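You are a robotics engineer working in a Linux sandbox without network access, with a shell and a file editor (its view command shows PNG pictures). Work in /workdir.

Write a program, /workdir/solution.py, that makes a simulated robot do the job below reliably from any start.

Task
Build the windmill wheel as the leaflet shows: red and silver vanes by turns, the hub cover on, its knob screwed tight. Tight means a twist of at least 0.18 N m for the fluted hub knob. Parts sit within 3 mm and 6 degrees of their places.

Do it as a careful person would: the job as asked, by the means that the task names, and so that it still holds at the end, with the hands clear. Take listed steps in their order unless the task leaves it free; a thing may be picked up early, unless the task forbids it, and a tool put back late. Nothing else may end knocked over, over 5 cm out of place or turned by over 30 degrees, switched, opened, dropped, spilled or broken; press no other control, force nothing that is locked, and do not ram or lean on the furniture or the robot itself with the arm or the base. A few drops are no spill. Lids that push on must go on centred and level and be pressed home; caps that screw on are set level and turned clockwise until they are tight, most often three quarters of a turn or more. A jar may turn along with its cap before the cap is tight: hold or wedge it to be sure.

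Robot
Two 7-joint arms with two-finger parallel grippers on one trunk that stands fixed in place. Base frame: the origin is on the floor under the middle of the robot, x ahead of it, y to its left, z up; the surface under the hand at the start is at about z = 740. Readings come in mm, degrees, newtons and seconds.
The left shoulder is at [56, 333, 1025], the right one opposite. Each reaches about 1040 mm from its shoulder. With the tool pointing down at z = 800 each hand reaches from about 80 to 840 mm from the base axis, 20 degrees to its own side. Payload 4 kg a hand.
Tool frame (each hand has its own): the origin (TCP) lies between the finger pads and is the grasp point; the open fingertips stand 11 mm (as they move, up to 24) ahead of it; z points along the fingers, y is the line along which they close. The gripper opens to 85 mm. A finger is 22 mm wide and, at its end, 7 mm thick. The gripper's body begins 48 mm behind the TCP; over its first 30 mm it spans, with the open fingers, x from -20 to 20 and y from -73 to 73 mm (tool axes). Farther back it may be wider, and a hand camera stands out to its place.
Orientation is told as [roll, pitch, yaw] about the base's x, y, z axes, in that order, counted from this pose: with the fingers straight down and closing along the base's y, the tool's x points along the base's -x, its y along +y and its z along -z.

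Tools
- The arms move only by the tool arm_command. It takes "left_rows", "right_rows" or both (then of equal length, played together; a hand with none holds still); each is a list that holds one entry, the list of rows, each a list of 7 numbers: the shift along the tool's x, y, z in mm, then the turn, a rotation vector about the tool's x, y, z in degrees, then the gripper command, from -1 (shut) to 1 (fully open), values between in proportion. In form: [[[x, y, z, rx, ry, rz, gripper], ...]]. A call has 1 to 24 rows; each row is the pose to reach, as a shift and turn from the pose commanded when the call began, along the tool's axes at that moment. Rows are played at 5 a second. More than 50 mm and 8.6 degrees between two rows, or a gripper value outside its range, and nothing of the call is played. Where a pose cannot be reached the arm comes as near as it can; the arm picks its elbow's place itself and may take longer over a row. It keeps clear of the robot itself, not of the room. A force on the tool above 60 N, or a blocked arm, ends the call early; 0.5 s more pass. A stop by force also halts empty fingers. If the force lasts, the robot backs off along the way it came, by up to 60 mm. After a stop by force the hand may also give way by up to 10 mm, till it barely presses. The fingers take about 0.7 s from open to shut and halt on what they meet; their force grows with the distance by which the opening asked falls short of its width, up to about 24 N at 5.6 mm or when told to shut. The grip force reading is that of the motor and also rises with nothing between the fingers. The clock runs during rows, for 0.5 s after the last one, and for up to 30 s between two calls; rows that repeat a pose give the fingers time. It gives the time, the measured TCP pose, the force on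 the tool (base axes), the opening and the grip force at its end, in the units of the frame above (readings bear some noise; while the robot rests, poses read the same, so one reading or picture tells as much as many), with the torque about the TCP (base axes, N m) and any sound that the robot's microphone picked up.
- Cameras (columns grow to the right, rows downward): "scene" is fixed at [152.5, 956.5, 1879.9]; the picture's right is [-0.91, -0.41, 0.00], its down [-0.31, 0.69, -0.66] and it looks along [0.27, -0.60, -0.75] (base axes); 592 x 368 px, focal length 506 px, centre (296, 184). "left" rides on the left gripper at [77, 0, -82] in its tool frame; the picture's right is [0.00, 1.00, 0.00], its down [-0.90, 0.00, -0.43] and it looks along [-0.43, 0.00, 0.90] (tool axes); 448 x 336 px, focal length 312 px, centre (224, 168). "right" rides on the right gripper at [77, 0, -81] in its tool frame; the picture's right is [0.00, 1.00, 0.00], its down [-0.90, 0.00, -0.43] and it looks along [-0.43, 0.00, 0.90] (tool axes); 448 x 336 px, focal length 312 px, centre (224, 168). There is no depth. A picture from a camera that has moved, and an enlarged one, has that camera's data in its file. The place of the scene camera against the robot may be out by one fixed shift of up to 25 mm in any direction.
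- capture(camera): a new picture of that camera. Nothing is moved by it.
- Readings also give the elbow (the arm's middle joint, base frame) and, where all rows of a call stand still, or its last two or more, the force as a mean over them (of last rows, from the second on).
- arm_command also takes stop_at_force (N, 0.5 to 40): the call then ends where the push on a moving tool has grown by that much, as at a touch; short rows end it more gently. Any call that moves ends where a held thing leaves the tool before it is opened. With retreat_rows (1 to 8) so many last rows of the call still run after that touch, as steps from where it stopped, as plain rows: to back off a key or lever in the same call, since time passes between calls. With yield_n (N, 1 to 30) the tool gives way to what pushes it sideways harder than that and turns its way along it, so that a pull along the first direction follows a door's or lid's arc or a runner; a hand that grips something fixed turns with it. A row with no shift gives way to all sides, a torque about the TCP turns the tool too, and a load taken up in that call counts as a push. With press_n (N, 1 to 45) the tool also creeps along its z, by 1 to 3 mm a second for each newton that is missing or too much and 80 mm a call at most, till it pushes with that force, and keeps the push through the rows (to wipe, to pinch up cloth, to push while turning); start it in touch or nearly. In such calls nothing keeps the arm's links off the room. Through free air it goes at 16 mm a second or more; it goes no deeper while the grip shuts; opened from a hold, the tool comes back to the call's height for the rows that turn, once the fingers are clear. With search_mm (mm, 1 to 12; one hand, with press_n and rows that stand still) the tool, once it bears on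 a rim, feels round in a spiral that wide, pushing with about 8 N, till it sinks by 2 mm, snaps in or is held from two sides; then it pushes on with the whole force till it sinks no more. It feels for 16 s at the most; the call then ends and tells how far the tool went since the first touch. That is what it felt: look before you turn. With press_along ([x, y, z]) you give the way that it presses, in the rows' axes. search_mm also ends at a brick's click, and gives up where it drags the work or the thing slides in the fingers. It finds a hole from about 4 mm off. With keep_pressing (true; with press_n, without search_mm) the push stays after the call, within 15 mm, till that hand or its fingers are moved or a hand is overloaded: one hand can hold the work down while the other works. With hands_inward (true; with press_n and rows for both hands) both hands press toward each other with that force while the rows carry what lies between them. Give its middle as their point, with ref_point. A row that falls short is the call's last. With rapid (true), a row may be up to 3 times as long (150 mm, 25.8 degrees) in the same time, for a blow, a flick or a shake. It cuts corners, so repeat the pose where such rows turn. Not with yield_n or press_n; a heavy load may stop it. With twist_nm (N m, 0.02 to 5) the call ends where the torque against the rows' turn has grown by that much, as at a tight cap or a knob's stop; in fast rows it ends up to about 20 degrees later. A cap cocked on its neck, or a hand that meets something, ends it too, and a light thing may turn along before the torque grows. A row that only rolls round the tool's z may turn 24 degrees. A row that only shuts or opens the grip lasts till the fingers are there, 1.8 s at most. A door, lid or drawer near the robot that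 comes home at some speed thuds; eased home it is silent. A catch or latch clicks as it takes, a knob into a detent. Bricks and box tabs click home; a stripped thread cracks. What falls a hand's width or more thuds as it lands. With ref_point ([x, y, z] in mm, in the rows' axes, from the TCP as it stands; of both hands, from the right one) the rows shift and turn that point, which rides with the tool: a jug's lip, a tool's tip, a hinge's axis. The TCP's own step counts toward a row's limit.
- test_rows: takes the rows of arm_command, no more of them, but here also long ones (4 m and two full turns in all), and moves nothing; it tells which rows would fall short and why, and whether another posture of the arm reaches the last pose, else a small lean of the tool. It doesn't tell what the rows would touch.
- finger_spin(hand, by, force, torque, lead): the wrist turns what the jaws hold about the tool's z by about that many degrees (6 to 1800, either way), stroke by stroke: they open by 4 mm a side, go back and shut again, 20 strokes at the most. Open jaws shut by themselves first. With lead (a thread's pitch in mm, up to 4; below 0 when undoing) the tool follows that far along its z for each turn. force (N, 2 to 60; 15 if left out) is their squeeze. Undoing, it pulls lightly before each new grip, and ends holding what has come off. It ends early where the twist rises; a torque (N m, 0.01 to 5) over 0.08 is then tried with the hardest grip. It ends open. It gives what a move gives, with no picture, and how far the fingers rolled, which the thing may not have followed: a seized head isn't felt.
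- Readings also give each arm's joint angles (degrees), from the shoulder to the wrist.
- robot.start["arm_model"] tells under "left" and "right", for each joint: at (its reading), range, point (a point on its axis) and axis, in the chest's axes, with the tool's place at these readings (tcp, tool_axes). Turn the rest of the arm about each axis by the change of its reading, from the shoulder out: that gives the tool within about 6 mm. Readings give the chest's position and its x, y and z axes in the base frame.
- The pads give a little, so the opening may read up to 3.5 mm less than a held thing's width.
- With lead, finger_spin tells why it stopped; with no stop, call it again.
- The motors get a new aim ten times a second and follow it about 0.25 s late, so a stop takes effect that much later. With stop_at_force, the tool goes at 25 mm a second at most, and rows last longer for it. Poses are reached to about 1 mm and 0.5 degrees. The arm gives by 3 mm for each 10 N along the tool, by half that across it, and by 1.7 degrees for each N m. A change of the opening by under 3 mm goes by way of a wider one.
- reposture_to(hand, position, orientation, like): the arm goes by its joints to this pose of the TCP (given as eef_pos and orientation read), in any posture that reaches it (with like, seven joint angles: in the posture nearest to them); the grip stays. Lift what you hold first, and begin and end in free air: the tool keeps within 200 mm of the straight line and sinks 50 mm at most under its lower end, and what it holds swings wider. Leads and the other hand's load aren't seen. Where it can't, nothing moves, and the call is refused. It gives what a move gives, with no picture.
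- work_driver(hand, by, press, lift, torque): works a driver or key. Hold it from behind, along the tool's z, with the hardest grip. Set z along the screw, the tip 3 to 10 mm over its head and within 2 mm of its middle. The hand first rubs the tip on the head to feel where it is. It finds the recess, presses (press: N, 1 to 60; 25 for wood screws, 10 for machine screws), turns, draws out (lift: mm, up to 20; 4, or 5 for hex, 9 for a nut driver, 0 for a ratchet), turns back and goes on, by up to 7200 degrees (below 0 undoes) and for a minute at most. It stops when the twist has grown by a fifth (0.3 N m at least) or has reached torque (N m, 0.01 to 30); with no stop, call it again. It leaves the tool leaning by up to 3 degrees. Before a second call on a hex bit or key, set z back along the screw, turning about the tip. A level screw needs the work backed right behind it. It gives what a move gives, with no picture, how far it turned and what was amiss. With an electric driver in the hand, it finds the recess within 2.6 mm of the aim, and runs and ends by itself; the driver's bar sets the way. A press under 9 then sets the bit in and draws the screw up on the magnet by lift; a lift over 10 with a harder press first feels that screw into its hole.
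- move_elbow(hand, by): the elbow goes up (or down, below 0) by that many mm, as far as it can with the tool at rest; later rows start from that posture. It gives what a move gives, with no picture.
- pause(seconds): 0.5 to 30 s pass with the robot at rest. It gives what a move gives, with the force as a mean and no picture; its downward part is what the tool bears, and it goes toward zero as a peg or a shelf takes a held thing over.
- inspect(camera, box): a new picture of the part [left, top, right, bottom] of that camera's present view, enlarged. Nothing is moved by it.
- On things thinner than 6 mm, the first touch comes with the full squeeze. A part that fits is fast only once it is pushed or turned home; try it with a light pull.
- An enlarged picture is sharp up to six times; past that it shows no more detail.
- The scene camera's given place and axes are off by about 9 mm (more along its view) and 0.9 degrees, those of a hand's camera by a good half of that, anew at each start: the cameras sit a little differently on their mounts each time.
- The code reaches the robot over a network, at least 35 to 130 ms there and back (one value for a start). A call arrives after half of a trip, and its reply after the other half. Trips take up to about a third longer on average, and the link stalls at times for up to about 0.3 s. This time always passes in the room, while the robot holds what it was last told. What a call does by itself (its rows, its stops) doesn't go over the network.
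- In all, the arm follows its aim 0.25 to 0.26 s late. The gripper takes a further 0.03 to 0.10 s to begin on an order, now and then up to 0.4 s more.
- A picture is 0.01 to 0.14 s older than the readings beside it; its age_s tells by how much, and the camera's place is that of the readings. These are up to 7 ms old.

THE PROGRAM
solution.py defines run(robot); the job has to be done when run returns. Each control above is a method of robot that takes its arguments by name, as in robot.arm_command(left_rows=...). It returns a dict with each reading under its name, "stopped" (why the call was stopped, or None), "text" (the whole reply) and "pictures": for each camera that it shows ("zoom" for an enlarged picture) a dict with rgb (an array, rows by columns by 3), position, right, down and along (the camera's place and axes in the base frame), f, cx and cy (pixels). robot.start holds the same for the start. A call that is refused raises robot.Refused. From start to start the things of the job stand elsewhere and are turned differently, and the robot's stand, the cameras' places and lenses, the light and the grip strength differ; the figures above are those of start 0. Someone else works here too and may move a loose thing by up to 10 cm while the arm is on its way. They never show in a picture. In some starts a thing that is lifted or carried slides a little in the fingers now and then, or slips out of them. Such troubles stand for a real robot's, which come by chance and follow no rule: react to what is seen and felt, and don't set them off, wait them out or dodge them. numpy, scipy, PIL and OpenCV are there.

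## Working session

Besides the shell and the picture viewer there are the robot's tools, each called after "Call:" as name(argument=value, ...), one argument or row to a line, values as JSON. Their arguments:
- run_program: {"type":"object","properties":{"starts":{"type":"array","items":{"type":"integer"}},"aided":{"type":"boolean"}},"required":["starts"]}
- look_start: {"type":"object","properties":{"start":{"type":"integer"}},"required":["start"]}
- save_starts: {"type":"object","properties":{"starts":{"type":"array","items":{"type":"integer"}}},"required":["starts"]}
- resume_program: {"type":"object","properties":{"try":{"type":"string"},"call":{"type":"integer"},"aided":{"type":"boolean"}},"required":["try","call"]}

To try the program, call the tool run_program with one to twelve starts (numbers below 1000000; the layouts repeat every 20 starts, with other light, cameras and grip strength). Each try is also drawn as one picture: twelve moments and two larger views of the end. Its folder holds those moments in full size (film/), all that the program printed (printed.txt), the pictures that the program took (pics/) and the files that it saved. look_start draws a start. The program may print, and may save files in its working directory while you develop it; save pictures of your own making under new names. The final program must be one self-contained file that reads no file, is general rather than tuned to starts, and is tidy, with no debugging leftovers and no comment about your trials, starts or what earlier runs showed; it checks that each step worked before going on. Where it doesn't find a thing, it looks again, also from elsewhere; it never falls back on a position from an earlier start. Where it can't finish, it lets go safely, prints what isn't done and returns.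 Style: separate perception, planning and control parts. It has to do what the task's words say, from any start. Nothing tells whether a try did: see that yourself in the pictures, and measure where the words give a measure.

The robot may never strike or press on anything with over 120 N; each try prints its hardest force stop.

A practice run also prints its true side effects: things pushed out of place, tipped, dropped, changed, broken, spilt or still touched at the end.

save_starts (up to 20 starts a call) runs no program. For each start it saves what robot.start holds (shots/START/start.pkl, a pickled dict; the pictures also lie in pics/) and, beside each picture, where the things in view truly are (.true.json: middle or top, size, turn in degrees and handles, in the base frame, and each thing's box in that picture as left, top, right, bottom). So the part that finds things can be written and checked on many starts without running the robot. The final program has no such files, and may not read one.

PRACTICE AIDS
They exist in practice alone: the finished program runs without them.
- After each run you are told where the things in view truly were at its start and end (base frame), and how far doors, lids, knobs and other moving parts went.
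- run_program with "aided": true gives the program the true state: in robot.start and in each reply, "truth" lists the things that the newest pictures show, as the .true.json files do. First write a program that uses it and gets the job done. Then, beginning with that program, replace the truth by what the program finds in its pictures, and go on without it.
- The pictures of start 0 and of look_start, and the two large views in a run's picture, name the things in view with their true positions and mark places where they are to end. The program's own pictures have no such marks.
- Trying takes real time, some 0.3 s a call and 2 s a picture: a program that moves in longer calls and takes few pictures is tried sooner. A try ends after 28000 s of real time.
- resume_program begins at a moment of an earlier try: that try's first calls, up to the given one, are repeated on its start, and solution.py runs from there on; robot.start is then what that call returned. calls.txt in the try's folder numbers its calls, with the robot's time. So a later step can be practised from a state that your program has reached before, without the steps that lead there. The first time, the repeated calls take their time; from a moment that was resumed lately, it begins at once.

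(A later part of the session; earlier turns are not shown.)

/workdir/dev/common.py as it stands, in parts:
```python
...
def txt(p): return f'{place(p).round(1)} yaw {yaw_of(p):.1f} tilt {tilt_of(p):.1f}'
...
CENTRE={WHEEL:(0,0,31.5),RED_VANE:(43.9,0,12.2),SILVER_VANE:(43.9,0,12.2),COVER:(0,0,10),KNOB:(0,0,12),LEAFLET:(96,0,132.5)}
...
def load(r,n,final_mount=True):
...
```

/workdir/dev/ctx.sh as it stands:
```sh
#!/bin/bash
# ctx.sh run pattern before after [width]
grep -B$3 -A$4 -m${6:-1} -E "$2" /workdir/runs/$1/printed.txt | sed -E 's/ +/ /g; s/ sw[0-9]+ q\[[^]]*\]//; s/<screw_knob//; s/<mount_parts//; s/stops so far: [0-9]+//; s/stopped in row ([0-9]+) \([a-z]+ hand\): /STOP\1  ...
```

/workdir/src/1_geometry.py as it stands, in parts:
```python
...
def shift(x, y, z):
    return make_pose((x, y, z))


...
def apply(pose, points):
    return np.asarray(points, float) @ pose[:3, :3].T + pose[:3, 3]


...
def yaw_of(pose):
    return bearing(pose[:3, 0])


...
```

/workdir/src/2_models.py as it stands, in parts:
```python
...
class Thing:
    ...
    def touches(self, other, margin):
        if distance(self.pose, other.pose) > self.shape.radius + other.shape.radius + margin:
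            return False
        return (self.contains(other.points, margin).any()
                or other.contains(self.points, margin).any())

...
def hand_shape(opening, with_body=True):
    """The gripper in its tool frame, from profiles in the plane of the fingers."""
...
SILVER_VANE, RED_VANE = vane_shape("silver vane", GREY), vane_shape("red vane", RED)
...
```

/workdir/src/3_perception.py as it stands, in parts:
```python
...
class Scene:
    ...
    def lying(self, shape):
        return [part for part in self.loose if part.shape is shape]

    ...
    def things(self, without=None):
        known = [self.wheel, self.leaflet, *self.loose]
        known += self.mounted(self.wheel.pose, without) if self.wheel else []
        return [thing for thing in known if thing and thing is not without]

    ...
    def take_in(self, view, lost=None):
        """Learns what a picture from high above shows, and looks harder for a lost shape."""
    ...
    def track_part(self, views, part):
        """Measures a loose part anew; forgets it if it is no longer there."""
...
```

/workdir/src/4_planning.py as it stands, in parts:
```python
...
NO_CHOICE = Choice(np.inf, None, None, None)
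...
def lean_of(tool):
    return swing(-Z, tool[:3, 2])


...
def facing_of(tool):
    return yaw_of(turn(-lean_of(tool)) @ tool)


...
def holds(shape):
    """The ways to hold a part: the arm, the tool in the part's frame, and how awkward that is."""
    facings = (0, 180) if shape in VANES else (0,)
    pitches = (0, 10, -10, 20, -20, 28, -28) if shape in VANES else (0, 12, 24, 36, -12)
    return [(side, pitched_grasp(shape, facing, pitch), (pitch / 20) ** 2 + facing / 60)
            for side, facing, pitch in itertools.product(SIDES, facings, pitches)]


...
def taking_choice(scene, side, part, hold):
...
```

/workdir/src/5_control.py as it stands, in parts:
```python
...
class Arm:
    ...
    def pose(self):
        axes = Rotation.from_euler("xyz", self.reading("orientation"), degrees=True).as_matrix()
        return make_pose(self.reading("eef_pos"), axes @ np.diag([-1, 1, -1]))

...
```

View /workdir/v/a.png

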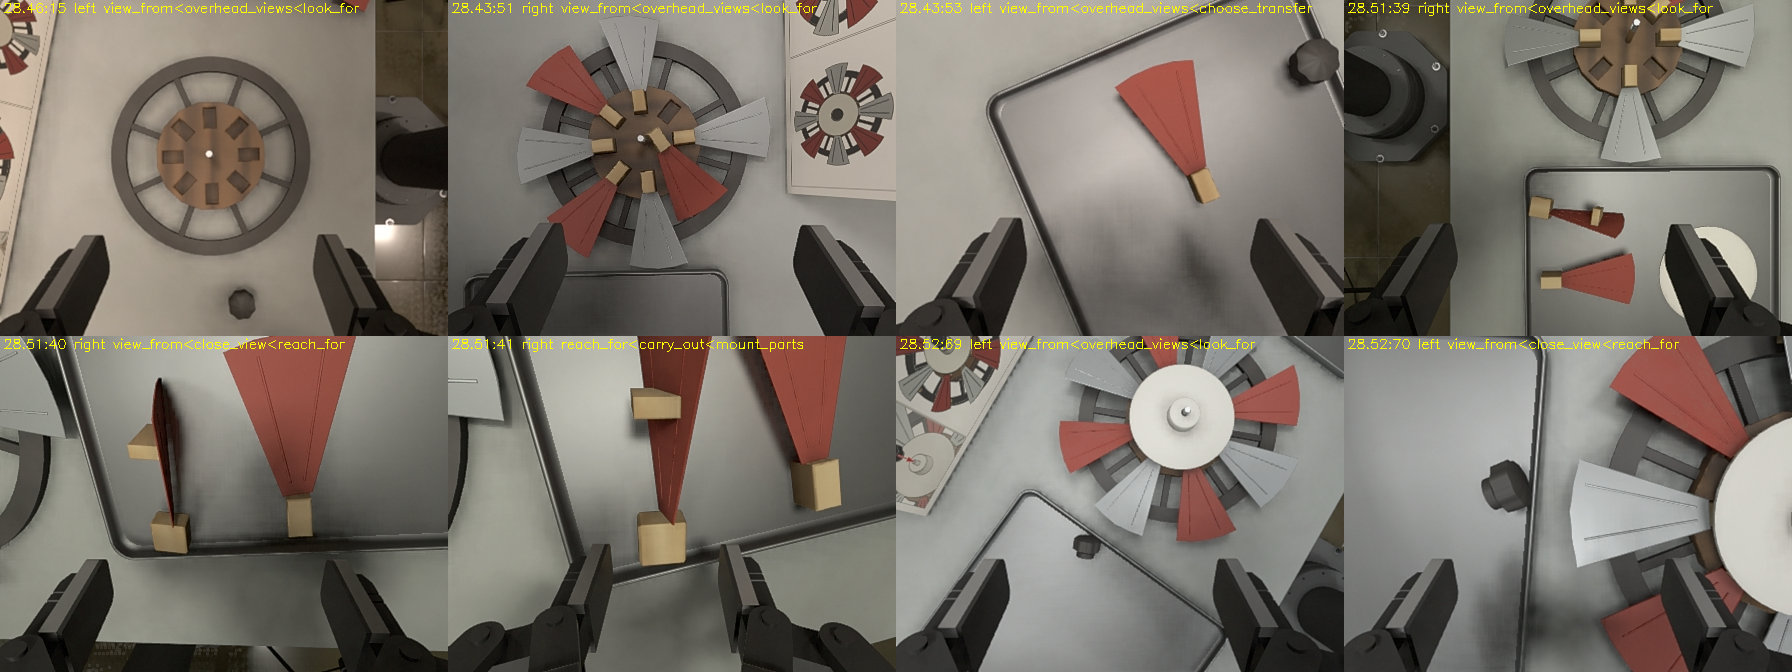

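```bash
cd /workdir && sed -n '/^\[21[6-9]\] view 51/,$p' runs/028_start43/printed.txt | grep "FIT track\|Setback" | sed -E 's/ +/ /g' | cut -c1-150 | head -20; cat > /tmp/t7.py <<'EOF'
exec(open('/workdir/dev/common.py').read())
v,sc=load('28.43',51);sc.take_in(v,RED_VANE);print([txt(p.pose) for p in sc.lying(RED_VANE)])
part=sc.lying(RED_VANE)[-1]
vs=[load('28.43',n)[0] for n in (55,56)];print([x.d['where'] for x in vs]);print(sc.track_part(vs,part),txt(part.pose),apply(part.pose,CENTRE[RED_VANE]))
for side,hold,c in holds(RED_VANE):
    ch=taking_choice(sc,side,part,hold)
    if ch is not NO_CHOICE: print(side,round(facing_of(hold)),round(lean_of(hold)[1]),round(ch.cost,1),ch.opening)
hold=holds(RED_VANE)[14][1]
for lift in (0,3,6,8):
  for back in (-4,0,7):
    h=Thing(hand_shape(21),part.pose@shift(-back,0,lift)@hold)
    print(lift,back,[(t.shape.name[:3],round(yaw_of(t.pose))) for t in sc.things(part) if h.touches(t,0.5)],end='; ')
EOF
python /tmp/t7.py; dev/ctx.sh 028_start57 "cannot be made out" 12 10 140 1 | grep -v "^ WHEEL"
```

```text
 FIT track_part 0.83/122 red vane [639.6 283.3 743.1] yaw -6.7 tilt 0.7 ERR [ 1.1 0.1 -0.4] dyaw 0.3 true tilt 0
Setback: no red vane can be gripped
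 FIT track_part 0.87/125 red vane [674.7 -93.6 760.3] yaw -55.1 tilt 15.9 ERR [-0.8 0.1 0.7] dyaw -0.1 true tilt 16
Setback: no red vane can be gripped
 FIT track_part 0.83/121 red vane [639.6 283.2 742.6] yaw -6.7 tilt 0.7 ERR [ 1.1 0.1 -0.7] dyaw 0.3 true tilt 0
Setback: no red vane can be gripped
 FIT track_part 0.89/115 red vane [674.5 -93.6 759.9] yaw -55.1 tilt 15.9 ERR [-1. 0.1 0.5] dyaw -0.1 true tilt 16
 FIT track_part 0.84/114 red vane [676. -94.2 761.2] yaw -54.2 tilt 15.9 ERR [ 0.8 -0.3 0.9] dyaw 0.8 true tilt 16
 FIT track_part 0.80/106 red vane [677.2 -93.1 758.5] yaw -55.1 tilt 15.0 ERR [ 1.6 0.6 -0.5] dyaw -0.1 true tilt 16
Setback: the red vane cannot be gripped as planned
 FIT track_part 0.87/126 red vane [674.6 -93.5 761.6] yaw -55.1 tilt 16.3 ERR [-0.9 0.2 1.7] dyaw -0.1 true tilt 16
Setback: no red vane can be gripped
 FIT track_part 0.84/109 red vane [675.8 -94.1 761.2] yaw -54.3 tilt 15.9 ERR [ 0.5 -0.2 1. ] dyaw 0.7 true tilt 16
 FIT track_part 0.78/110 red vane [676.9 -93.2 758.7] yaw -55.0 tilt 15.1 ERR [ 1.3 0.5 -0.4] dyaw -0.0 true tilt 16
Setback: the red vane cannot be gripped as planned
 FIT track_part 0.83/121 red vane [639.7 283.3 742.9] yaw -6.7 tilt 0.5 ERR [ 1.2 0.1 -0.6] dyaw 0.3 true tilt 0
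Setback: no red vane can be gripped
 FIT track_part 0.87/126 red vane [674.6 -93.8 761. ] yaw -55.1 tilt 16.5 ERR [-0.8 -0. 1. ] dyaw -0.1 true tilt 16
 FIT track_part 0.85/123 red vane [674.7 -93.9 763. ] yaw -54.8 tilt 17.0 ERR [-0.7 -0.1 2.1] dyaw 0.2 true tilt 16
 FIT track_part 0.84/122 red vane [674.8 -93.5 760.8] yaw -55.1 tilt 16.2 ERR [-0.7 0.2 1. ] dyaw -0.1 true tilt 16
['[640.8 286.6 738.2] yaw -8.1 tilt 7.4', '[674.9 -93.7 756.3] yaw -55.3 tilt 14.6']
['view_from<overhead_views<choose_transfer', 'view_from<overhead_views<choose_transfer']
True [674.7 -93.6 760.3] yaw -55.1 tilt 15.9 [ 702.16 -129.9   761.73]
0 -4 [('whe', 7), ('sil', 7)]; 0 0 [('whe', 7), ('sil', 7)]; 0 7 [('whe', 7)]; 3 -4 [('whe', 7), ('sil', 7)]; 3 0 [('whe', 7), ('sil', 7)]; 3 7 [('whe', 7)]; 6 -4 [('whe', 7), ('sil', 7)]; 6 0 [('whe', 7)]; 6 7 [('whe', 7)]; 8 -4 [('whe', 7)]; 8 0 [('whe', 7)]; 8 7 [('whe', 7)]; [195] 389s l _f<move<turn_over n2 [ 592.9 -158.6 948.4] f43 l33 w1.6 F[-0.9 3.9 2.6] T-0.05
[196] 390s r set_opening<turn_over<carry_out n1 [ 633.6 -226.3 879.3] f120 l45 w54.9 F[-0.1 -0.5 -0.1] T-0.01
[197] 396s l _f<turn_over<carry_out n23 [ 598.1 -165.8 946.8] f-122 l32 w1.6 F[ 1.1 -0.5 0.2] T0.03
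[198] 397s l _f<turn_over<carry_out n3 [ 596.2 -165.4 946.9] f-137 l32 w1.6 F[0.4 0. 0. ] T0.03
[199] 398s r set_opening<turn_over<carry_out n1 [ 632.5 -227. 879.1] f120 l45 w17.7 F[-2.8 -1.1 -0.1] T0.16
[200] 399s l set_opening<turn_over<carry_out n1 [ 596.6 -165.4 946.8] f-137 l32 w37.9 F[0.1 0.3 0.2] T-0.02
[201] 401s l _f<move<turn_over n5 [ 579. -131.6 1006.6] f-137 l32 w37.9 F[ 0.8 0.7 -0.5] T-0.01
[202] 406s l _f<travel<park n22 [395.9 516.7 960.3] f0 l0 w37.9 F[ 0.3 -0.3 -0.1] T-0.01
[203] move_elbow {'hand': 'right', 'by': 200} None ['right hand out of reach, approached as far as the arm can: row 1']
[204] 411s r _f<travel<send n10 [587.7 8. 866.2] f133 l13 w16.2 F[-0.8 0. 0.3] T0.03
[205] view 46 right look_at_load<line_up<insert
 FIT measure_load 0.39/71 red vane [596.5 -2.2 833.6] yaw 131.9 tilt 31.4 ERR [ -1.9 -4.7 -16.8] dyaw 6.9 true tilt 2
Setback: the red vane cannot be made out in the fingers
[206] 417s r _f<travel<send n23 [ 548.1 -167.2 870.5] f-31 l9 w16.2 F[ 0.1 -0.7 0.7] T0.03
[207] 419s r _f<travel<send n5 [ 540.4 -198.5 862.3] f-60 l13 w16.2 F[-0.8 -0.6 0.7] T-0.01
[208] 422s r feel_toward<set_down<lay_down n19 [ 541.9 -198.5 792.7] f-60 l13 w16.2 F[ 0. -0.9 0.1] T-0.02 STOP16 FORCE
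[209] 423s r set_opening<let_go<set_down n1 [ 541.1 -199. 792.6] f-60 l13 w20.4 F[0.1 0.2 0.1] T-0.02
[210] 425s r _f<move<rise n7 [ 542.8 -201.1 860.3] f-60 l13 w20.4 F[-0.6 -0.1 -0.2] T0.02
[211] 427s r _f<travel<send n3 [ 524.8 -237.5 841.8] f-60 l0 w85.4 F[-0.1 -0.2 -0.6] T-0.03
[212] view 47 right reach_for
 FIT track_part 0.91/118 red vane [ 536.3 -188.3 752.8] yaw -65.3 tilt 6.7 ERR [-0. 0.7 -0.1] dyaw -0.3 true tilt 7
[213] 429s r _f<move<reach_for n4 [ 536.1 -189.5 818. ] f-66 l7 w46.2 F[0.6 0.9 0.5] T0.01
[214] view 48 right reach_for<carry_out
```

```bash
cd /workdir && wc -l src/*.py && cat src/1_geometry.py src/2_models.py
```

```text
  132 src/1_geometry.py
  269 src/2_models.py
  502 src/3_perception.py
  443 src/4_planning.py
  219 src/5_control.py
  416 src/6_job.py
 1981 total
"""Builds the windmill wheel: silver vanes, red vanes, hub cover, knob.

The file has six parts: geometry, part models, perception, planning, control
and the job itself. Units are mm, degrees, N and N m; poses are 4 x 4 matrices
in the base frame.
"""
import itertools
from collections import namedtuple
from contextlib import suppress
from dataclasses import dataclass
from functools import cached_property, lru_cache, partial

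import cv2
import numpy as np
from scipy.ndimage import map_coordinates
from scipy.optimize import least_squares, linear_sum_assignment
from scipy.spatial import ConvexHull, KDTree
from scipy.spatial.transform import Rotation

# =============================================================================
# Geometry
# =============================================================================

X, Y, Z = np.eye(3)
inv = np.linalg.inv
norm = np.linalg.norm


def make_pose(position=(0, 0, 0), axes=np.eye(3)):
    pose = np.eye(4)
    pose[:3, :3], pose[:3, 3] = axes, position
    return pose


def shift(x, y, z):
    return make_pose((x, y, z))


def turn(vector):
    """The rotation about the origin that a rotation vector gives."""
    return make_pose(axes=Rotation.from_rotvec(vector, degrees=True).as_matrix())


def turn_about(point, vector):
    return shift(*point) @ turn(vector) @ shift(*-np.asarray(point))


def level_pose(position, yaw=0.0):
    return shift(*position) @ turn(yaw * Z)


def raised(pose, height):
    return shift(0, 0, height) @ pose


def place(pose):
    return pose[:3, 3].copy()


def apply(pose, points):
    return np.asarray(points, float) @ pose[:3, :3].T + pose[:3, 3]


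def unit(vectors):
    return vectors / (norm(vectors, axis=-1, keepdims=True) + 1e-12)


def heading(angle):
    """Level unit vectors at these angles from the x axis."""
    angle = np.radians(angle)
    return np.stack([np.cos(angle), np.sin(angle), np.zeros_like(angle)], -1)


def bearing(vector):
    return np.degrees(np.arctan2(vector[1], vector[0]))


def wrap(angle, period=360.0):
    return (angle + period / 2) % period - period / 2


def angle_between(a, b):
    return np.degrees(np.arccos(np.clip(unit(a) @ unit(b), -1, 1)))


def swing(a, b):
    """The shortest rotation vector that takes direction a to direction b."""
    return unit(np.cross(a, b)) * angle_between(a, b)


def rotation_vector(pose):
    return Rotation.from_matrix(pose[:3, :3]).as_rotvec(degrees=True)


def yaw_of(pose):
    return bearing(pose[:3, 0])


def tilt_of(pose):
    return angle_between(pose[:3, 2], Z)


def distance(a, b):
    return norm(place(a) - place(b))


def level_distance(a, b):
    return norm(a[:2, 3] - b[:2, 3])


def turn_between(a, b):
    return norm(rotation_vector(inv(a) @ b))


def turned_like(pose, other, period):
    """The pose, turned about its own z by whole periods to come nearest to the other's yaw."""
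    gap = yaw_of(other) - yaw_of(pose)
    return pose @ turn((gap - wrap(gap, period) if period else gap) * Z)


def blend(a, b, share):
    axes = a @ turn(share * rotation_vector(inv(a) @ b))
    return make_pose(place(a) + share * (place(b) - place(a)), axes[:3, :3])


def grid(xs, ys, zs):
    return np.stack(np.meshgrid(xs, ys, zs, indexing="ij"), -1).reshape(-1, 3).astype(float)


def dot(a, b):
    return np.einsum("...i,...i->...", a, b)


# =============================================================================
# Part models
# =============================================================================

TABLE = 740.0
TRAY_FLOOR, TRAY_RIM = TABLE + 4, TABLE + 14

# Heights in the wheel count from its foot.
RING_TOP, RING_MIDDLE = 8.0, 114.0
POCKET_FLOOR, POCKET_MIDDLE, HUB_TOP = 8.0, 46.0, 16.0
COVER_SEAT, KNOB_SEAT, THREAD_START, STUD_TOP = 32.0, 52.0, 59.0, 63.0
THREAD_PITCH = 1.25

PINCH = shift(0, 0, 18)  # the place in the tool frame about which a held part can pivot
BLADE_PITCH = 14.44
BLADE = shift(0, 0, 14.5) @ turn(BLADE_PITCH * X)  # the plane of a vane's blade

# A tone tells how the inner side of an edge differs from what lies around it:
# in which colour channel, and whether it is higher (1), lower (-1) or either.
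LIGHTNESS, REDNESS, YELLOWNESS = range(3)
TONES = [(LIGHTNESS, -1), (LIGHTNESS, 1), (LIGHTNESS, 0), (REDNESS, 1), (YELLOWNESS, 1),
         (YELLOWNESS, 1)]
DARK, BRIGHT, GREY, RED, WOOD, BROWN = range(len(TONES))

# Points along edges, each with the edge's direction and its two faces' normals.
Edges = namedtuple("Edges", "points along face side tone")


@dataclass(eq=False)
class Shape:
    """The edges by which a thing is seen and the convex solids that it fills."""
    name: str
    edges: Edges
    solids: list
    spots: list = ()  # points on its faces, each with its tone
    period: float = 360.0  # the turn after which it looks the same, 0 if round
    spot_share: float = 0.45  # the share of the spots that must show in their tone

    @cached_property
    def radius(self):
        return norm(self.edges.points, axis=1).max()

    @cached_property
    def middle(self):
        return (self.edges.points.min(0) + self.edges.points.max(0)) / 2

    @cached_property
    def sparse_edges(self):
        """Some of the edges that show from above."""
        shown = np.flatnonzero(~Thing(self, np.eye(4)).hides(5000 * Z, self.edges.points, -0.7))
        return select(self.edges, np.unique(shown[np.linspace(0, len(shown) - 1, 140).astype(int)]))


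@dataclass(eq=False)
class Thing:
    shape: Shape
    pose: np.ndarray

    @property
    def points(self):
        return apply(self.pose, self.shape.edges.points)

    @property
    def middle(self):
        return apply(self.pose, self.shape.middle)

    def heights_over_faces(self, points):
        local = apply(inv(self.pose), points)
        return [local @ solid[:, :3].T + solid[:, 3] for solid in self.shape.solids]

    def contains(self, points, margin=0.0):
        return np.any([h.max(-1) < margin for h in self.heights_over_faces(points)], axis=0)

    def touches(self, other, margin):
        if distance(self.pose, other.pose) > self.shape.radius + other.shape.radius + margin:
            return False
        return (self.contains(other.points, margin).any()
                or other.contains(self.points, margin).any())

    def hides(self, eye, points, margin):
        hidden = np.zeros(len(points), bool)
        for start, end in zip(self.heights_over_faces(eye), self.heights_over_faces(points)):
            start, end = start - margin, end - margin
            crossing = np.abs(start) / (np.abs(start - end) + 1e-9)
            enters = np.where(start > 0, np.where(end > 0, 2, crossing), 0).max(1)
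            leaves = np.where(end > 0, np.minimum(crossing, 1), 1).min(1)
            hidden |= enters < leaves
        return hidden


def join(edge_sets):
    return Edges(*(np.concatenate(column) for column in zip(*edge_sets)))


def select(edges, chosen):
    return Edges(*(column[chosen] for column in edges))


def moved(pose, edges):
    axes = pose[:3, :3].T
    return Edges(apply(pose, edges.points), edges.along @ axes, edges.face @ axes,
                 edges.side @ axes, edges.tone)


def edge(start, end, face, side, tone, spacing):
    start, end = np.asarray(start, float), np.asarray(end, float)
    count = max(1, round(norm(end - start) / spacing))
    points = start + np.outer((np.arange(count) + 0.5) / count, end - start)
    vectors = (np.tile(vector, (count, 1)) for vector in (unit(end - start), face, side))
    return Edges(points, *vectors, np.full(count, tone))


def rim(outline, height, tone, spacing, face=Z):
    """The edges round a level face: anticlockwise for a body, clockwise for a hole."""
    corners = outline + height * Z
    return join(edge(a, b, face, unit(np.cross(b - a, Z)), tone, spacing)
                for a, b in zip(corners, np.roll(corners, -1, 0)))


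def prism(outline, bottom, top, tone, spacing):
    """The edges of an upright prism; only sharp corners give upright edges."""
    sides = unit(np.cross(np.roll(outline, -1, 0) - outline, Z))
    uprights = [edge(corner + bottom * Z, corner + top * Z, before, after, tone, spacing)
                for corner, before, after in zip(outline, np.roll(sides, 1, 0), sides)
                if before @ after < 0.5 and top - bottom > spacing]
    return join([rim(outline, top, tone, spacing),
                 rim(outline, bottom, tone, spacing, -Z), *uprights])


def printed(outline, tone, spacing):
    """The edges of a flat figure, which show from every side."""
    edges = rim(outline, 0, tone, spacing)
    return edges._replace(side=0.01 * edges.side - Z)


def solid(outline, bottom, top, pose=np.eye(4)):
    corners = np.vstack([outline + bottom * Z, outline + top * Z])
    return np.unique(ConvexHull(apply(pose, corners)).equations.round(5), axis=0)


def circle(radius, corners):
    return radius * heading((np.arange(corners) + 0.5) * 360 / corners)


def polygon(*corners):
    return np.array([(x, y, 0) for x, y in corners], float)


def rectangle(x0, x1, y0, y1):
    return polygon((x0, y0), (x1, y0), (x1, y1), (x0, y1))


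def wheel_shape():
    """The frame, with a pocket on its x axis."""
    spoke = join(edge((74, 4 * way, 6), (100, 4 * way, 6), Z, way * Y, DARK, 3) for way in (-1, 1))
    pocket = rim(rectangle(32.9, 59.3, -8.25, 8.25)[::-1], HUB_TOP, BRIGHT, 4)
    sector = join([pocket, moved(turn(22.5 * Z), spoke)])
    edges = [prism(circle(123.05, 96), 0, RING_TOP, DARK, 4),
             rim(circle(105.1, 64)[::-1], RING_TOP, DARK, 5),
             rim(circle(66.3, 16), HUB_TOP, BROWN, 3),
             *(moved(turn(45 * k * Z), sector) for k in range(8))]
    solids = [solid(circle(122, 32), 0, 5), solid(circle(66.3, 16), 0, HUB_TOP),
              solid(circle(4.3, 8), 0, STUD_TOP)]
    spots = [(HUB_TOP * Z + 22 * heading(angle), BROWN) for angle in range(0, 360, 90)]
    spots += [(RING_TOP * Z + RING_MIDDLE * heading(angle), DARK) for angle in range(22, 360, 45)]
    return Shape("wheel frame", join(edges), solids, spots, 45, 0.6)


def vane_shape(name, tone):
    """A vane, counted from the foot of its wooden block, with x along the blade."""
    block = rectangle(-11.7, 12, -6.9, 6.9)
    tip = [(99.8 - 5.5 * share ** 2, 35.15 * share) for share in np.linspace(-1, 1, 7)]
    blade = polygon((12, -9.37), *tip, (12, 9.37))
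    edges = join([prism(block, 0, 24, WOOD, 3), moved(BLADE, printed(blade, tone, 3)),
                  rim(rectangle(64.2, 72.3, -15.2, 15.2), 0, WOOD, 3, -Z)])
    solids = [solid(block, 0, 24), solid(blade, -1.05, 1.05, BLADE)]
    spots = [((x, 0, 20), WOOD) for x in (0, -6, 6)]
    spots += [(point, tone) for point in apply(BLADE, polygon((50, 0), (80, -18), (80, 18)))]
    return Shape(name, edges, solids, spots, spot_share=0.8)


def cover_shape():
    plate, boss = circle(60.1, 72), circle(16.6, 24)
    edges = [prism(plate, 0, 3.3, BRIGHT, 5), rim(boss, 20, GREY, 5),
             rim(circle(4.5, 12)[::-1], 20, BRIGHT, 3)]
    solids = [solid(plate[::3], 0, 3.3), solid(boss, 0, 20)]
    return Shape("hub cover", join(edges), solids, [(p + 3 * Z, BRIGHT) for p in circle(48, 8)], 0)


def knob_shape():
    angles = np.arange(48) * 7.5
    head = heading(angles) * (15.9 + 0.7 * np.cos(np.radians(8 * angles)))[:, None]
    collar = circle(10, 16)
    edges = [prism(head, 11.5, 23, DARK, 2), rim(collar, 0, DARK, 4, -Z)]
    solids = [solid(circle(15.4, 16), 11.5, 23), solid(collar, 0, 11.5)]
    return Shape("knob", join(edges), solids, [(p + 17 * Z, DARK) for p in circle(9, 4)], 45)


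def leaflet_shape():
    """The leaning sheet, counted from the middle of its foot, with x to its back."""
    sheet = rectangle(-210, 210, 0, 297)
    figures = [(126, 63, 52, 52), (-25, 69, 58, 44), (-152, 187, 45, 34)]
    edges = [printed(sheet, BRIGHT, 10)]
    edges += [printed(circle(1, 24) * (a, b, 0) + (x, y, 0), DARK, 20) for x, y, a, b in figures]
    leaning = turn(-90 * Z) @ turn(63 * X)
    profile = polygon((0, 0), (193, 0), (135, 265))
    spots = [(point, BRIGHT) for point in apply(leaning, grid([-190, -90, 60, 190], [22], [0]))]
    return Shape("leaflet", moved(leaning, join(edges)), [solid(profile, -210, 210, turn(90 * X))],
                 spots)


def assembly_shape(things):
    """Several things as one shape, with what can be seen of them from above."""
    def uncovered(points, owner):
        hidden = [thing.hides(5000 * Z, points, 1) for thing in things if thing is not owner]
        return ~np.any(hidden, axis=0)

    edges = [select(moved(thing.pose, thing.shape.edges), uncovered(thing.points, thing))
             for thing in things]
    spots = [(apply(thing.pose, point), tone)
             for thing in things for point, tone in thing.shape.spots[::3]
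             if uncovered(apply(thing.pose, [point]), thing)[0]]
    solids = [faces @ inv(thing.pose) for thing in things for faces in thing.shape.solids]
    return Shape("wheel", join(edges), solids, spots, spot_share=0.75)


def rolled(angle):
    """A vane's turn about the long axis of its block."""
    return turn_about(12 * Z, angle * X)


def is_upside_down(pose):
    return pose[2, 2] < 0


def as_if_upright(pose):
    return pose @ rolled(180) if is_upside_down(pose) else pose


def fingertip(opening):
    """How far the fingertips stand ahead of the TCP."""
    return np.interp(opening, [21, 42, 64, 85], [24, 22.2, 18, 10.8])


@lru_cache(maxsize=None)
def hand_shape(opening, with_body=True):
    """The gripper in its tool frame, from profiles in the plane of the fingers."""
    gap, tip = opening / 2, fingertip(opening)
    pad = rectangle(gap, gap + 7.5, tip - 38, tip)
    back = polygon((gap + 5, tip - 50), (gap + 25, tip - 50), (gap + 13, tip - 19),
                   (gap + 5, tip - 19))
    links = polygon((5, -85), (55 + gap / 2.4, -85), (gap + 33, tip - 52), (gap + 14, tip - 37),
                    (gap + 1, tip - 37))
    profiles = [(outline * (way, 1, 1), -half, half) for way in (-1, 1)
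                for outline, half in ((pad, 11), (back, 10), (links, 20))]
    if with_body:
        profiles += [(rectangle(-46, 46, -330, -78), -46, 46),
                     (rectangle(-52, 52, -125, -70), 46, 104)]
    upright = make_pose(axes=np.column_stack([Y, Z, X]))
    edges = moved(upright, join(prism(*profile, DARK, 8) for profile in profiles))
    return Shape("hand", edges, [solid(*profile, upright) for profile in profiles])


WHEEL, COVER, KNOB, LEAFLET = wheel_shape(), cover_shape(), knob_shape(), leaflet_shape()
SILVER_VANE, RED_VANE = vane_shape("silver vane", GREY), vane_shape("red vane", RED)
VANES = (SILVER_VANE, RED_VANE)
PARTS = (*VANES, COVER, KNOB)  # in the leaflet's order
```

```bash
cd /workdir && cat src/4_planning.py
```

```text
# =============================================================================
# Planning
# =============================================================================

SIDES = {"left": 1, "right": -1}
SHOULDERS = {side: np.array([60, 330 * sign, 1025]) for side, sign in SIDES.items()}
UPPER_ARM, FOREARM, WRIST_TO_TCP = 420.8, 314.4, 309.5
CAMERA_PLACE, CAMERA_TILT = np.array([77, 0, -82]), 25.5
ARM_GAP = 160  # between the middle lines of the two arms
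CLEAR_HEIGHT = TABLE + STUD_TOP + 10  # whatever travels stays above this
SAG_ROOM = 33  # so much lower, there is nothing to meet but the stud and the leaflet
DETOUR_COST = 8  # of laying a part down on its way, against how awkward a grip is

# How a part is gripped: its width there, the openings for taking it and for
# letting it go, and where the fingertips lie in the part's frame.
Grip = namedtuple("Grip", "width taking leaving tips")
GRIPS = {SILVER_VANE: Grip(14, 30, 20, (-1.5, 0, 12)), RED_VANE: Grip(14, 30, 20, (-1.5, 0, 12)),
         COVER: Grip(33, 52, 46, (0, 0, 7)), KNOB: Grip(32, 48, 46, (0, 0, 10))}
BLADE_OPENING = 38  # for taking a vane by its blade
CROSSWISE_OPENING = 36  # for taking a vane that lies on its side
ROLLING_OPENING = 55  # lets a vane's block roll between the fingers

# The hand has to find `room` around it at `tool`, with its fingers at `opening`.
Choice = namedtuple("Choice", "cost tool opening room")
NO_CHOICE = Choice(np.inf, None, None, None)
# Unless the grip lets it go `home`, the part is only laid down at a better place.
Transfer = namedtuple("Transfer", "cost side part seat grip home")
# `tool` holds a vane out; `sweep` lists the poses of the other tool in the vane's frame.
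Turning = namedtuple("Turning", "tool sweep")
# `grip` and `rest` are the two tools in the wheel's frame.
Screwing = namedtuple("Screwing", "turner grip stroke holder rest")


def other_side(side):
    return "left" if side == "right" else "right"


def tool_pose(position, facing, lean=(0, 0, 0)):
    """Fingers down with the camera toward `facing`, then leant by a rotation vector."""
    return shift(*position) @ turn(lean) @ turn(facing * Z) @ turn(180 * X)


def backed_off(tool):
    return tool @ shift(0, 0, -70)


def lean_of(tool):
    return swing(-Z, tool[:3, 2])


def is_canted(tool):
    """Whether the hand leans so far to its side that the lower finger would meet the table."""
    return abs(tool[2, 1]) > 0.6


def facing_of(tool):
    return yaw_of(turn(-lean_of(tool)) @ tool)


def twist_of(side, tool):
    """How far the camera is turned from facing away from the shoulder, the way the wrist rolls."""
    wrist = wrist_of(side, tool)
    roll = bearing(forearm_axes(wrist)[0] @ tool[:3, :3])
    return roll + wrap(facing_of(tool) - bearing(wrist) - roll)


def wrist_of(side, tool):
    """Where the wrist is, counted from the shoulder."""
    return apply(tool, -WRIST_TO_TCP * Z) - SHOULDERS[side]


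def forearm_axes(wrist):
    """The directions along the forearm and to its underside, with the elbow up."""
    span, outward = norm(wrist), unit(wrist * (1, 1, 0))
    cosine = (FOREARM ** 2 + span ** 2 - UPPER_ARM ** 2) / (2 * FOREARM * span)
    slope = np.arcsin(wrist[2] / span) - np.arccos(np.clip(cosine, -1, 1))
    return np.cos(slope) * outward + np.sin(slope) * Z, np.sin(slope) * outward - np.cos(slope) * Z


def arm_line(side, tool):
    """Points along the arm from the shoulder to the gripper, with the elbow up."""
    wrist = wrist_of(side, tool)
    joints = [0 * Z, wrist - FOREARM * forearm_axes(wrist)[0], wrist, wrist + 150 * tool[:3, 2]]
    return SHOULDERS[side] + np.linspace(joints[:-1], joints[1:], 10).reshape(-1, 3)


def arm_gap(side, tools, other_tools):
    """The least distance between the arms' middle lines over all these poses."""
    line = KDTree(np.vstack([arm_line(side, tool) for tool in tools]))
    return min(line.query(arm_line(other_side(side), tool))[0].min() for tool in other_tools)


def strain(side, tool):
    """How near a pose brings the arm to its limits, elbow up; infinite beyond them."""
    axis, wrist = tool[:3, 2], wrist_of(side, tool)
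    span = norm(wrist)
    if not 280 < span < 724 or norm(wrist[:2]) < 130:
        return np.inf
    forearm, underside = forearm_axes(wrist)
    bend, roll = angle_between(forearm, axis), abs(bearing(forearm @ tool[:3, :3]))
    if axis @ underside < 0.15 or bend > 112 or roll > 168:
        return np.inf
    return max(span - 695, 0) / 20 + max(roll - 140, 0) / 40 + max(30 - bend, 0) / 20


def swivel_of(side, tool, elbow):
    """How far the elbow has swung away from its highest place."""
    wrist = wrist_of(side, tool)
    return angle_between(np.cross(wrist, elbow - SHOULDERS[side]), np.cross(wrist, Z))


def rest_pose(side):
    return tool_pose((400, 520 * SIDES[side], 960), 0)


def overhead_pose(spot, height, facing):
    """The tool pose that has the camera look straight down on a spot."""
    tool = tool_pose((spot[0], spot[1], TABLE + height), facing) @ turn(CAMERA_TILT * Y)
    return tool @ shift(*-CAMERA_PLACE)


def lowest_point(things):
    return min(thing.points[:, 2].min() for thing in things)


def is_free(things, obstacles, margin=1.0):
    """Whether nothing touches; the leaflet and the other hand are given a wider berth."""
    return not any(thing.touches(other, 12 if other.shape.name in ("leaflet", "hand") else margin)
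                   for thing in things for other in obstacles)


def plan_look(scene, spot, height, sides=SIDES, facing=None):
    """The arm and the pose for a picture from above, or None."""
    options = []
    for side, angle in itertools.product(sides, range(-180, 180, 30)):
        tool = overhead_pose(spot, height, angle)
        wanted = -90 * SIDES[side] if facing is None else facing
        cost = strain(side, tool) + abs(wrap(angle - wanted)) / 180 - spot[1] * SIDES[side] / 500
        if cost < np.inf and is_free([Thing(hand_shape(85), tool)], scene.things()):
            options.append((cost, side, tool))
    return min(options, key=lambda option: option[0])[1:] if options else None


def calibration_poses(side, wheel):
    """Poses that show the wheel from near and far, from three sides and off their own axis."""
    for twist, height, offset in ((-80, 150, 35), (0, 190, -10), (90, 250, 40)):
        centre = place(wheel.pose)
        ahead = bearing(centre - SHOULDERS[side])
        facing = ahead + twist * SIDES[side]
        upright = tool_pose(centre + height * Z + offset * heading(facing), facing)
        leant = (turn_about(centre, lean * heading(ahead - 90)) @ upright
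                 for lean in range(0, 36, 3))
        yield from itertools.islice((tool for tool in leant if strain(side, tool) < 0.5), 1)


def pitched_grasp(shape, facing, pitch):
    """The tool in the part's frame, pitched about its closing line but reaching no lower for it.

    On a round part it also goes ahead, so that the pads still cover the widest place.
    """
    grip, corner = GRIPS[shape], 11 * np.sin(np.radians(pitch))
    tips = grip.tips + abs(corner) * Z + (0 if shape in VANES else corner) * heading(facing)
    return tool_pose(tips, facing) @ turn(pitch * Y) @ shift(0, 0, -fingertip(grip.width))


@lru_cache(maxsize=None)
def holds(shape):
    """The ways to hold a part: the arm, the tool in the part's frame, and how awkward that is."""
    facings = (0, 180) if shape in VANES else (0,)
    pitches = (0, 10, -10, 20, -20, 28, -28) if shape in VANES else (0, 12, 24, 36, -12)
    return [(side, pitched_grasp(shape, facing, pitch), (pitch / 20) ** 2 + facing / 60)
            for side, facing, pitch in itertools.product(SIDES, facings, pitches)]


def settled_in_fingers(shape, pose):
    """A part's pose in the tool frame once the pads have squared and centred it."""
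    tips = apply(pose, GRIPS[shape].tips)
    across = unit(np.cross(pose[:3, 2], X)) if shape not in VANES else pose[:3, 1]
    squared = turn_about(tips, swing(across, np.sign(across[1]) * Y)) @ pose
    return shift(0, -tips[1], 0) @ squared


def sagged(load):
    """A held part, in the tool frame, as it would hang after a bad slide in the fingers."""
    slide = shift(0, 0, 8) @ turn(-0.62 * load.middle[0] * Y)
    return Thing(load.shape, PINCH @ slide @ inv(PINCH) @ load.pose)


def equivalents(shape, pose):
    return [pose @ turn(yaw * Z) for yaw in np.arange(0, 360, shape.period or 22.5)]


def best_choice(side, choices, obstacles):
    """The cheapest choice that the arm reaches from above and that leaves the hand room."""
    best = NO_CHOICE
    for choice in sorted(choices, key=lambda choice: choice.cost):
        if choice.cost >= best.cost:
            break
        cost = choice.cost + max(strain(side, raised(choice.tool, lift)) for lift in (0, 85))
        hands = (Thing(hand_shape(choice.opening), raised(choice.tool, lift)) for lift in (0, 15))
        if cost < best.cost and is_free(hands, obstacles, choice.room):
            best = choice._replace(cost=cost)
    return best


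def taking_pose(shape, tool):
    """The pose, raised as far as needed to keep the fingertips off a tray's rim."""
    if shape is COVER:
        return tool
    fingers = Thing(hand_shape(GRIPS[shape].taking, False), tool)
    return raised(tool, np.clip(TRAY_RIM + 1.5 - lowest_point([fingers]), 0, 4.5))


@lru_cache(maxsize=None)
def makeshifts(shape):
    """How a grip may stray from the best one, in the part's frame, where reach or room is short.

    The pads may meet a vane askew, high up or far back; it rights itself in them.
    As a last resort they take it crosswise.
    """
    grip = GRIPS[shape]
    fits = ((0, grip.taking, 5), (0.5, grip.taking, 2), (3, grip.width + 7, 0.5))
    skews, backs = ((0, 6, -6, 12, -12, 20, -20), (0, 7, 13)) if shape in VANES else ((0,), (0,))
    ways = [*itertools.product(skews, backs, (0, 3, 6), fits)]
    if shape in VANES:
        ways += itertools.product((45, -45, 80, -80), (0, 7), (-4, 0), [(0, CROSSWISE_OPENING, 1)])
    return [Choice(cost + min((skew / 7) ** 2, 20) + lift + back,
                   turn_about(grip.tips, skew * X) @ shift(-back, 0, lift), opening, room)
            for skew, back, lift, (cost, opening, room) in ways if back + lift < 17]


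def taking_choice(scene, side, part, hold):
    if is_upside_down(part.pose) and lean_of(hold)[1] > 15:  # no room for the hand that turns it
        return NO_CHOICE
    choices = []
    for pose in equivalents(part.shape, as_if_upright(part.pose)):
        twist = abs(twist_of(side, pose @ hold)) / 500
        choices += [way._replace(cost=way.cost + twist, tool=pose @ way.tool @ hold)
                    for way in makeshifts(part.shape)]
    choices = [choice for choice in choices if not is_canted(choice.tool)]
    return best_choice(side, choices, scene.things(part))


def leaving_choice(side, shape, hold, goal, obstacles):
    choices = [Choice(abs(twist_of(side, pose @ hold)) / 500, pose @ hold, GRIPS[shape].leaving, 1)
               for pose in equivalents(shape, goal)]
    return best_choice(side, choices, obstacles)


def leaving_costs(scene, seat):
    """For each way to hold the seat's part, how awkward it is to bring it home so."""
    obstacles = [thing for thing in scene.things() if thing not in scene.loose]
    goal = scene.pose_of(seat)
    return np.array([cost + leaving_choice(side, seat.shape, hold, goal, obstacles).cost
                     for side, hold, cost in holds(seat.shape)])


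def in_the_way(scene, part):
    """Whether a loose part lies on the wheel or where a blade is to come."""
    blades = [Thing(shape, scene.pose_of(seat))
              for shape in VANES for seat in scene.open_seats(shape)]
    return (norm(part.points[:, :2] - scene.wheel.pose[:2, 3], axis=1).min() < RING_MIDDLE
            or not is_free([part], blades))


def transfers_of(scene, part, onward):
    """All the ways to take a part, given the leaving costs of each seat that it may go to."""
    hides_vanes = part.shape is COVER and in_the_way(scene, part)
    for k, (side, hold, cost) in enumerate(holds(part.shape)):
        grip = taking_choice(scene, side, part, hold)
        for seat, costs in onward.items() if grip is not NO_CHOICE else ():
            home = seat.shape is part.shape and costs[k] < np.inf and not hides_vanes
            total = grip.cost + (costs[k] if home else cost + DETOUR_COST)
            yield Transfer(total, side, part, seat, grip, home)


def plan_transfer(scene, shape):
    """Shares out the loose parts of one shape among their seats and picks the next to move."""
    parts, seats = scene.lying(shape), scene.open_seats(shape)
    blockers = [part for part in scene.loose if in_the_way(scene, part)]
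    onward = {seat: leaving_costs(scene, seat) for seat in seats}
    ways = [way for part in scene.loose if part in parts + blockers
            for way in transfers_of(scene, part, onward)]
    best = {(way.part, way.seat): way for way in sorted(ways, key=lambda way: -way.cost)}
    costs = [[best.get((part, seat), NO_CHOICE).cost for seat in seats] for part in parts]
    pairs = [(parts[i], seats[j]) for i, j in zip(*linear_sum_assignment(np.minimum(costs, 60)))]
    pairs += [(part, seats[0]) for part in blockers if part not in parts]
    options = [best.get((part, seat)) for part, seat in pairs
               if part in blockers or is_free([Thing(shape, scene.pose_of(seat))], blockers)]
    return max(filter(None, options), default=None,
               key=lambda way: (way.part in blockers, way.home, way.part.middle[2]))


def revised(scene, transfer):
    """The same arm's best way to take the part as it is now known to lie, or None."""
    onward = {transfer.seat: leaving_costs(scene, transfer.seat)}
    ways = [way for way in transfers_of(scene, transfer.part, onward) if way.side == transfer.side]
    return min(ways, default=None,
               key=lambda way: way.cost + turn_between(way.grip.tool, transfer.grip.tool) / 30)


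def resting_hold(load):
    """The tool in the frame in which its load will lie; a vane held crosswise is left to topple."""
    options = (inv(load.pose @ rolled(angle)) for angle in (0, 180, 30, -30, 55, -55, 130, -130))
    return min(options, key=lambda hold: (hold[2, 2] > 0, is_canted(hold)))


def plan_resting(scene, side, part, hold):
    """The tool pose that leaves a held part on bare table, where it can be taken home from."""
    shape, obstacles = part.shape, scene.things()
    costs = np.min([leaving_costs(scene, seat) for seat in scene.open_seats(shape)], axis=0)
    onward = [holds(shape)[k] for k in costs.argsort()[:3]]
    spots = sorted(scene.table_spots(20), key=lambda spot: norm(spot - part.middle))
    for spot, yaw in itertools.product(spots, range(0, 360, 30) if shape in VANES else [0]):
        laid = Thing(shape, level_pose(spot, yaw))
        if scene.is_bare(laid.points) and is_free([laid], obstacles, 25):
            choice = leaving_choice(side, shape, hold, laid.pose, obstacles)
            if choice.cost < 1 and any(taking_choice(scene, next_side, laid, next_hold).cost < 1.3
                                       for next_side, next_hold, _ in onward):
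                return choice.tool
    return None


def blade_sweeps():
    """Ways to roll a vane over by the end of its blade, as tool poses in the vane's frame."""
    pinch = make_pose((101, 0, 0), np.column_stack([-Y, Z, -X]))
    for face, way in itertools.product((0, 180), (1, -1)):
        yield np.array([rolled(way * angle) @ BLADE @ turn(face * X) @ pinch
                        for angle in np.linspace(0, 180, 25)])


def plan_turning(scene, side, load):
    """Where the hands meet to turn a vane over: above the table, if possible off the wheel."""
    helper, sweeps, options = other_side(side), list(blade_sweeps()), []
    for spot, yaw, slope in itertools.product(scene.table_spots(70), (60, 90, 120), (35, 55)):
        vane = level_pose(spot + 115 * Z, -yaw * SIDES[side]) @ turn(-slope * Y) @ rolled(180)
        tool = vane @ inv(load.pose)
        cost = (strain(side, tool) + abs(spot[1]) / 200
                + max(200 - level_distance(vane, scene.wheel.pose), 0) / 100
                + 10 * np.mean(~scene.table[cells_under(spot + circle(80, 8))]))
        for sweep in sweeps if cost < np.inf else ():
            poses = [*(vane @ sweep[::3]), *backed_off(vane @ sweep[[0, -1]])]
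            twist = max(abs(twist_of(helper, pose)) for pose in poses[-2:]) / 100
            total = cost + twist + max(strain(helper, pose) for pose in poses)
            options += [(total, Turning(tool, sweep), poses)] if total < np.inf else []
    for _, turning, poses in sorted(options, key=lambda option: option[0]):
        hand = Thing(hand_shape(ROLLING_OPENING), turning.tool)
        helping = [Thing(hand_shape(BLADE_OPENING), pose) for pose in poses]
        if (arm_gap(side, [turning.tool], poses) > ARM_GAP and is_free(helping, [hand])
                and is_free([hand, *helping], scene.things(), 10)):
            return turning
    return None


def viewing_pose(scene, side, tool, thing, aside):
    """A pose like the tool's, above the clear height, that shows all of a thing from close by."""
    hand = hand_shape(85)
    centred = make_pose(thing.middle, tool[:3, :3]) @ shift(-15, 0, -75)
    for share, way in itertools.product((1, 0.6, 0.3, 0), (1, -1, 0)):
        pose = blend(raised(tool, 40), centred, share) @ shift(0, way * aside, 0)
        pose = raised(pose, max(CLEAR_HEIGHT + 15 - lowest_point([Thing(hand, pose)]), 0))
        if strain(side, pose) < np.inf and is_free([Thing(hand, pose)], scene.things()):
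            break
    return pose


def ring_rests():
    """Tool poses in the wheel's frame with the shut fingertips on the ring between two vanes."""
    for facing, lean in itertools.product((0, 90, 180, 270), (18, 26, 36, 46)):
        tool = tool_pose((0, 0, 0), facing, lean * Y)
        tips = Thing(hand_shape(0, False), tool).points
        lowest = tips[tips[:, 2] < tips[:, 2].min() + 0.1].mean(0)
        for gap in np.arange(22.5, 360, 45):
            yield turn(gap * Z) @ shift(*((RING_MIDDLE, 0, RING_TOP) - lowest)) @ tool


def knob_sweeps():
    """Ways to turn the knob: how awkward each is, its stroke, its poses in the wheel's frame."""
    for pitch, stroke in itertools.product((0, 12, 24, 36), (135, 90, 45)):
        for facing in range(0, 360, 15):
            grip = raised(pitched_grasp(KNOB, facing, pitch), KNOB_SEAT)
            yield pitch / 8 + 270 / stroke, stroke, [turn(-angle * Z) @ grip for angle in
                                                     np.arange(0, stroke + 1, 22.5)]


def plan_screwing(scene, failed):
    """One hand turns the knob while the other rests on the ring, unlike in the failed plans."""
    wheel, options = scene.wheel.pose, []
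    for turner, (cost, stroke, sweep) in itertools.product(SIDES, knob_sweeps()):
        sweep = wheel @ sweep
        cost += (abs(twist_of(turner, sweep[len(sweep) // 2])) / 90
                 + max(strain(turner, raised(tool, lift)) for tool in sweep for lift in (0, 50))
                 + sum((old.turner, old.stroke) == (turner, stroke) for old in failed))
        options += [(cost, turner, stroke, sweep)] if cost < np.inf else []
    rests = [Choice(norm(lean_of(rest)) / 40 + sum(distance(rest, old.rest) < 30 for old in failed),
                    wheel @ rest, 0, 1) for rest in ring_rests()]
    for _, turner, stroke, sweep in sorted(options, key=lambda option: option[0]):
        holder = other_side(turner)
        hands = [Thing(hand_shape(GRIPS[KNOB].leaving + 14), tool)
                 for tool in (*sweep, raised(sweep[0], 50))]
        tools = [hand.pose for hand in hands]
        apart = [rest._replace(cost=rest.cost + SIDES[turner] * (rest.tool - wheel)[1, 3] / 100)
                 for rest in rests if arm_gap(turner, tools, [rest.tool]) > ARM_GAP]
        rest = best_choice(holder, apart, [*hands, *scene.things(scene.wheel)])
        if rest is not NO_CHOICE and is_free(hands, scene.things(scene.seats[-1])):
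            return Screwing(turner, inv(wheel) @ sweep[0], stroke, holder, inv(wheel) @ rest.tool)
    return None


def in_rows(path, step=40.0, turn_step=7.5):
    """Poses along a path, given as a function from 0 to 1, that are close enough to be rows."""
    marks = [path(share) for share in np.linspace(0, 1, 9)]
    rate = max(max(distance(a, b) / step, turn_between(a, b) / turn_step)
               for a, b in zip(marks, marks[1:]))
    count = max(int(np.ceil(8 * rate)), 1)
    return [path((k + 1) / count) for k in range(count)]


def plan_route(side, start, goal, wrist_roll, bodies, obstacles):
    """Rows through free air that keep the wrist within its range, or None.

    `bodies` are the hand and its load in the tool frame. Where the straight way
    is blocked, the route bows up and toward the robot.
    """
    first_twist = wrist_roll + wrap(twist_of(side, start) - wrist_roll)
    ends = np.array([[*place(tool), *lean_of(tool), twist]
                     for tool, twist in ((start, first_twist), (goal, twist_of(side, goal)))])

    def path(share, bow):
        state = ends[0] + share * (ends[1] - ends[0])
        position, lean, twist = state[:3] + bow * np.sin(np.pi * share), state[3:6], state[6]
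        return tool_pose(position, twist - twist_of(side, tool_pose(position, 0, lean)), lean)

    def placed(tool):
        return [Thing(body.shape, tool @ body.pose) for body in bodies]

    obstacles = [thing for thing in obstacles if is_free(placed(start) + placed(goal), [thing], 5)]
    for up, back in ((0, 0), (20, 0), (40, 0), (60, 0), (20, 60), (40, 120), (100, 180)):
        route = partial(path, bow=up * Z - back * X)
        if all(is_free(placed(tool), obstacles, 4) for tool in in_rows(route, 14)):
            return in_rows(route)
    return None
```

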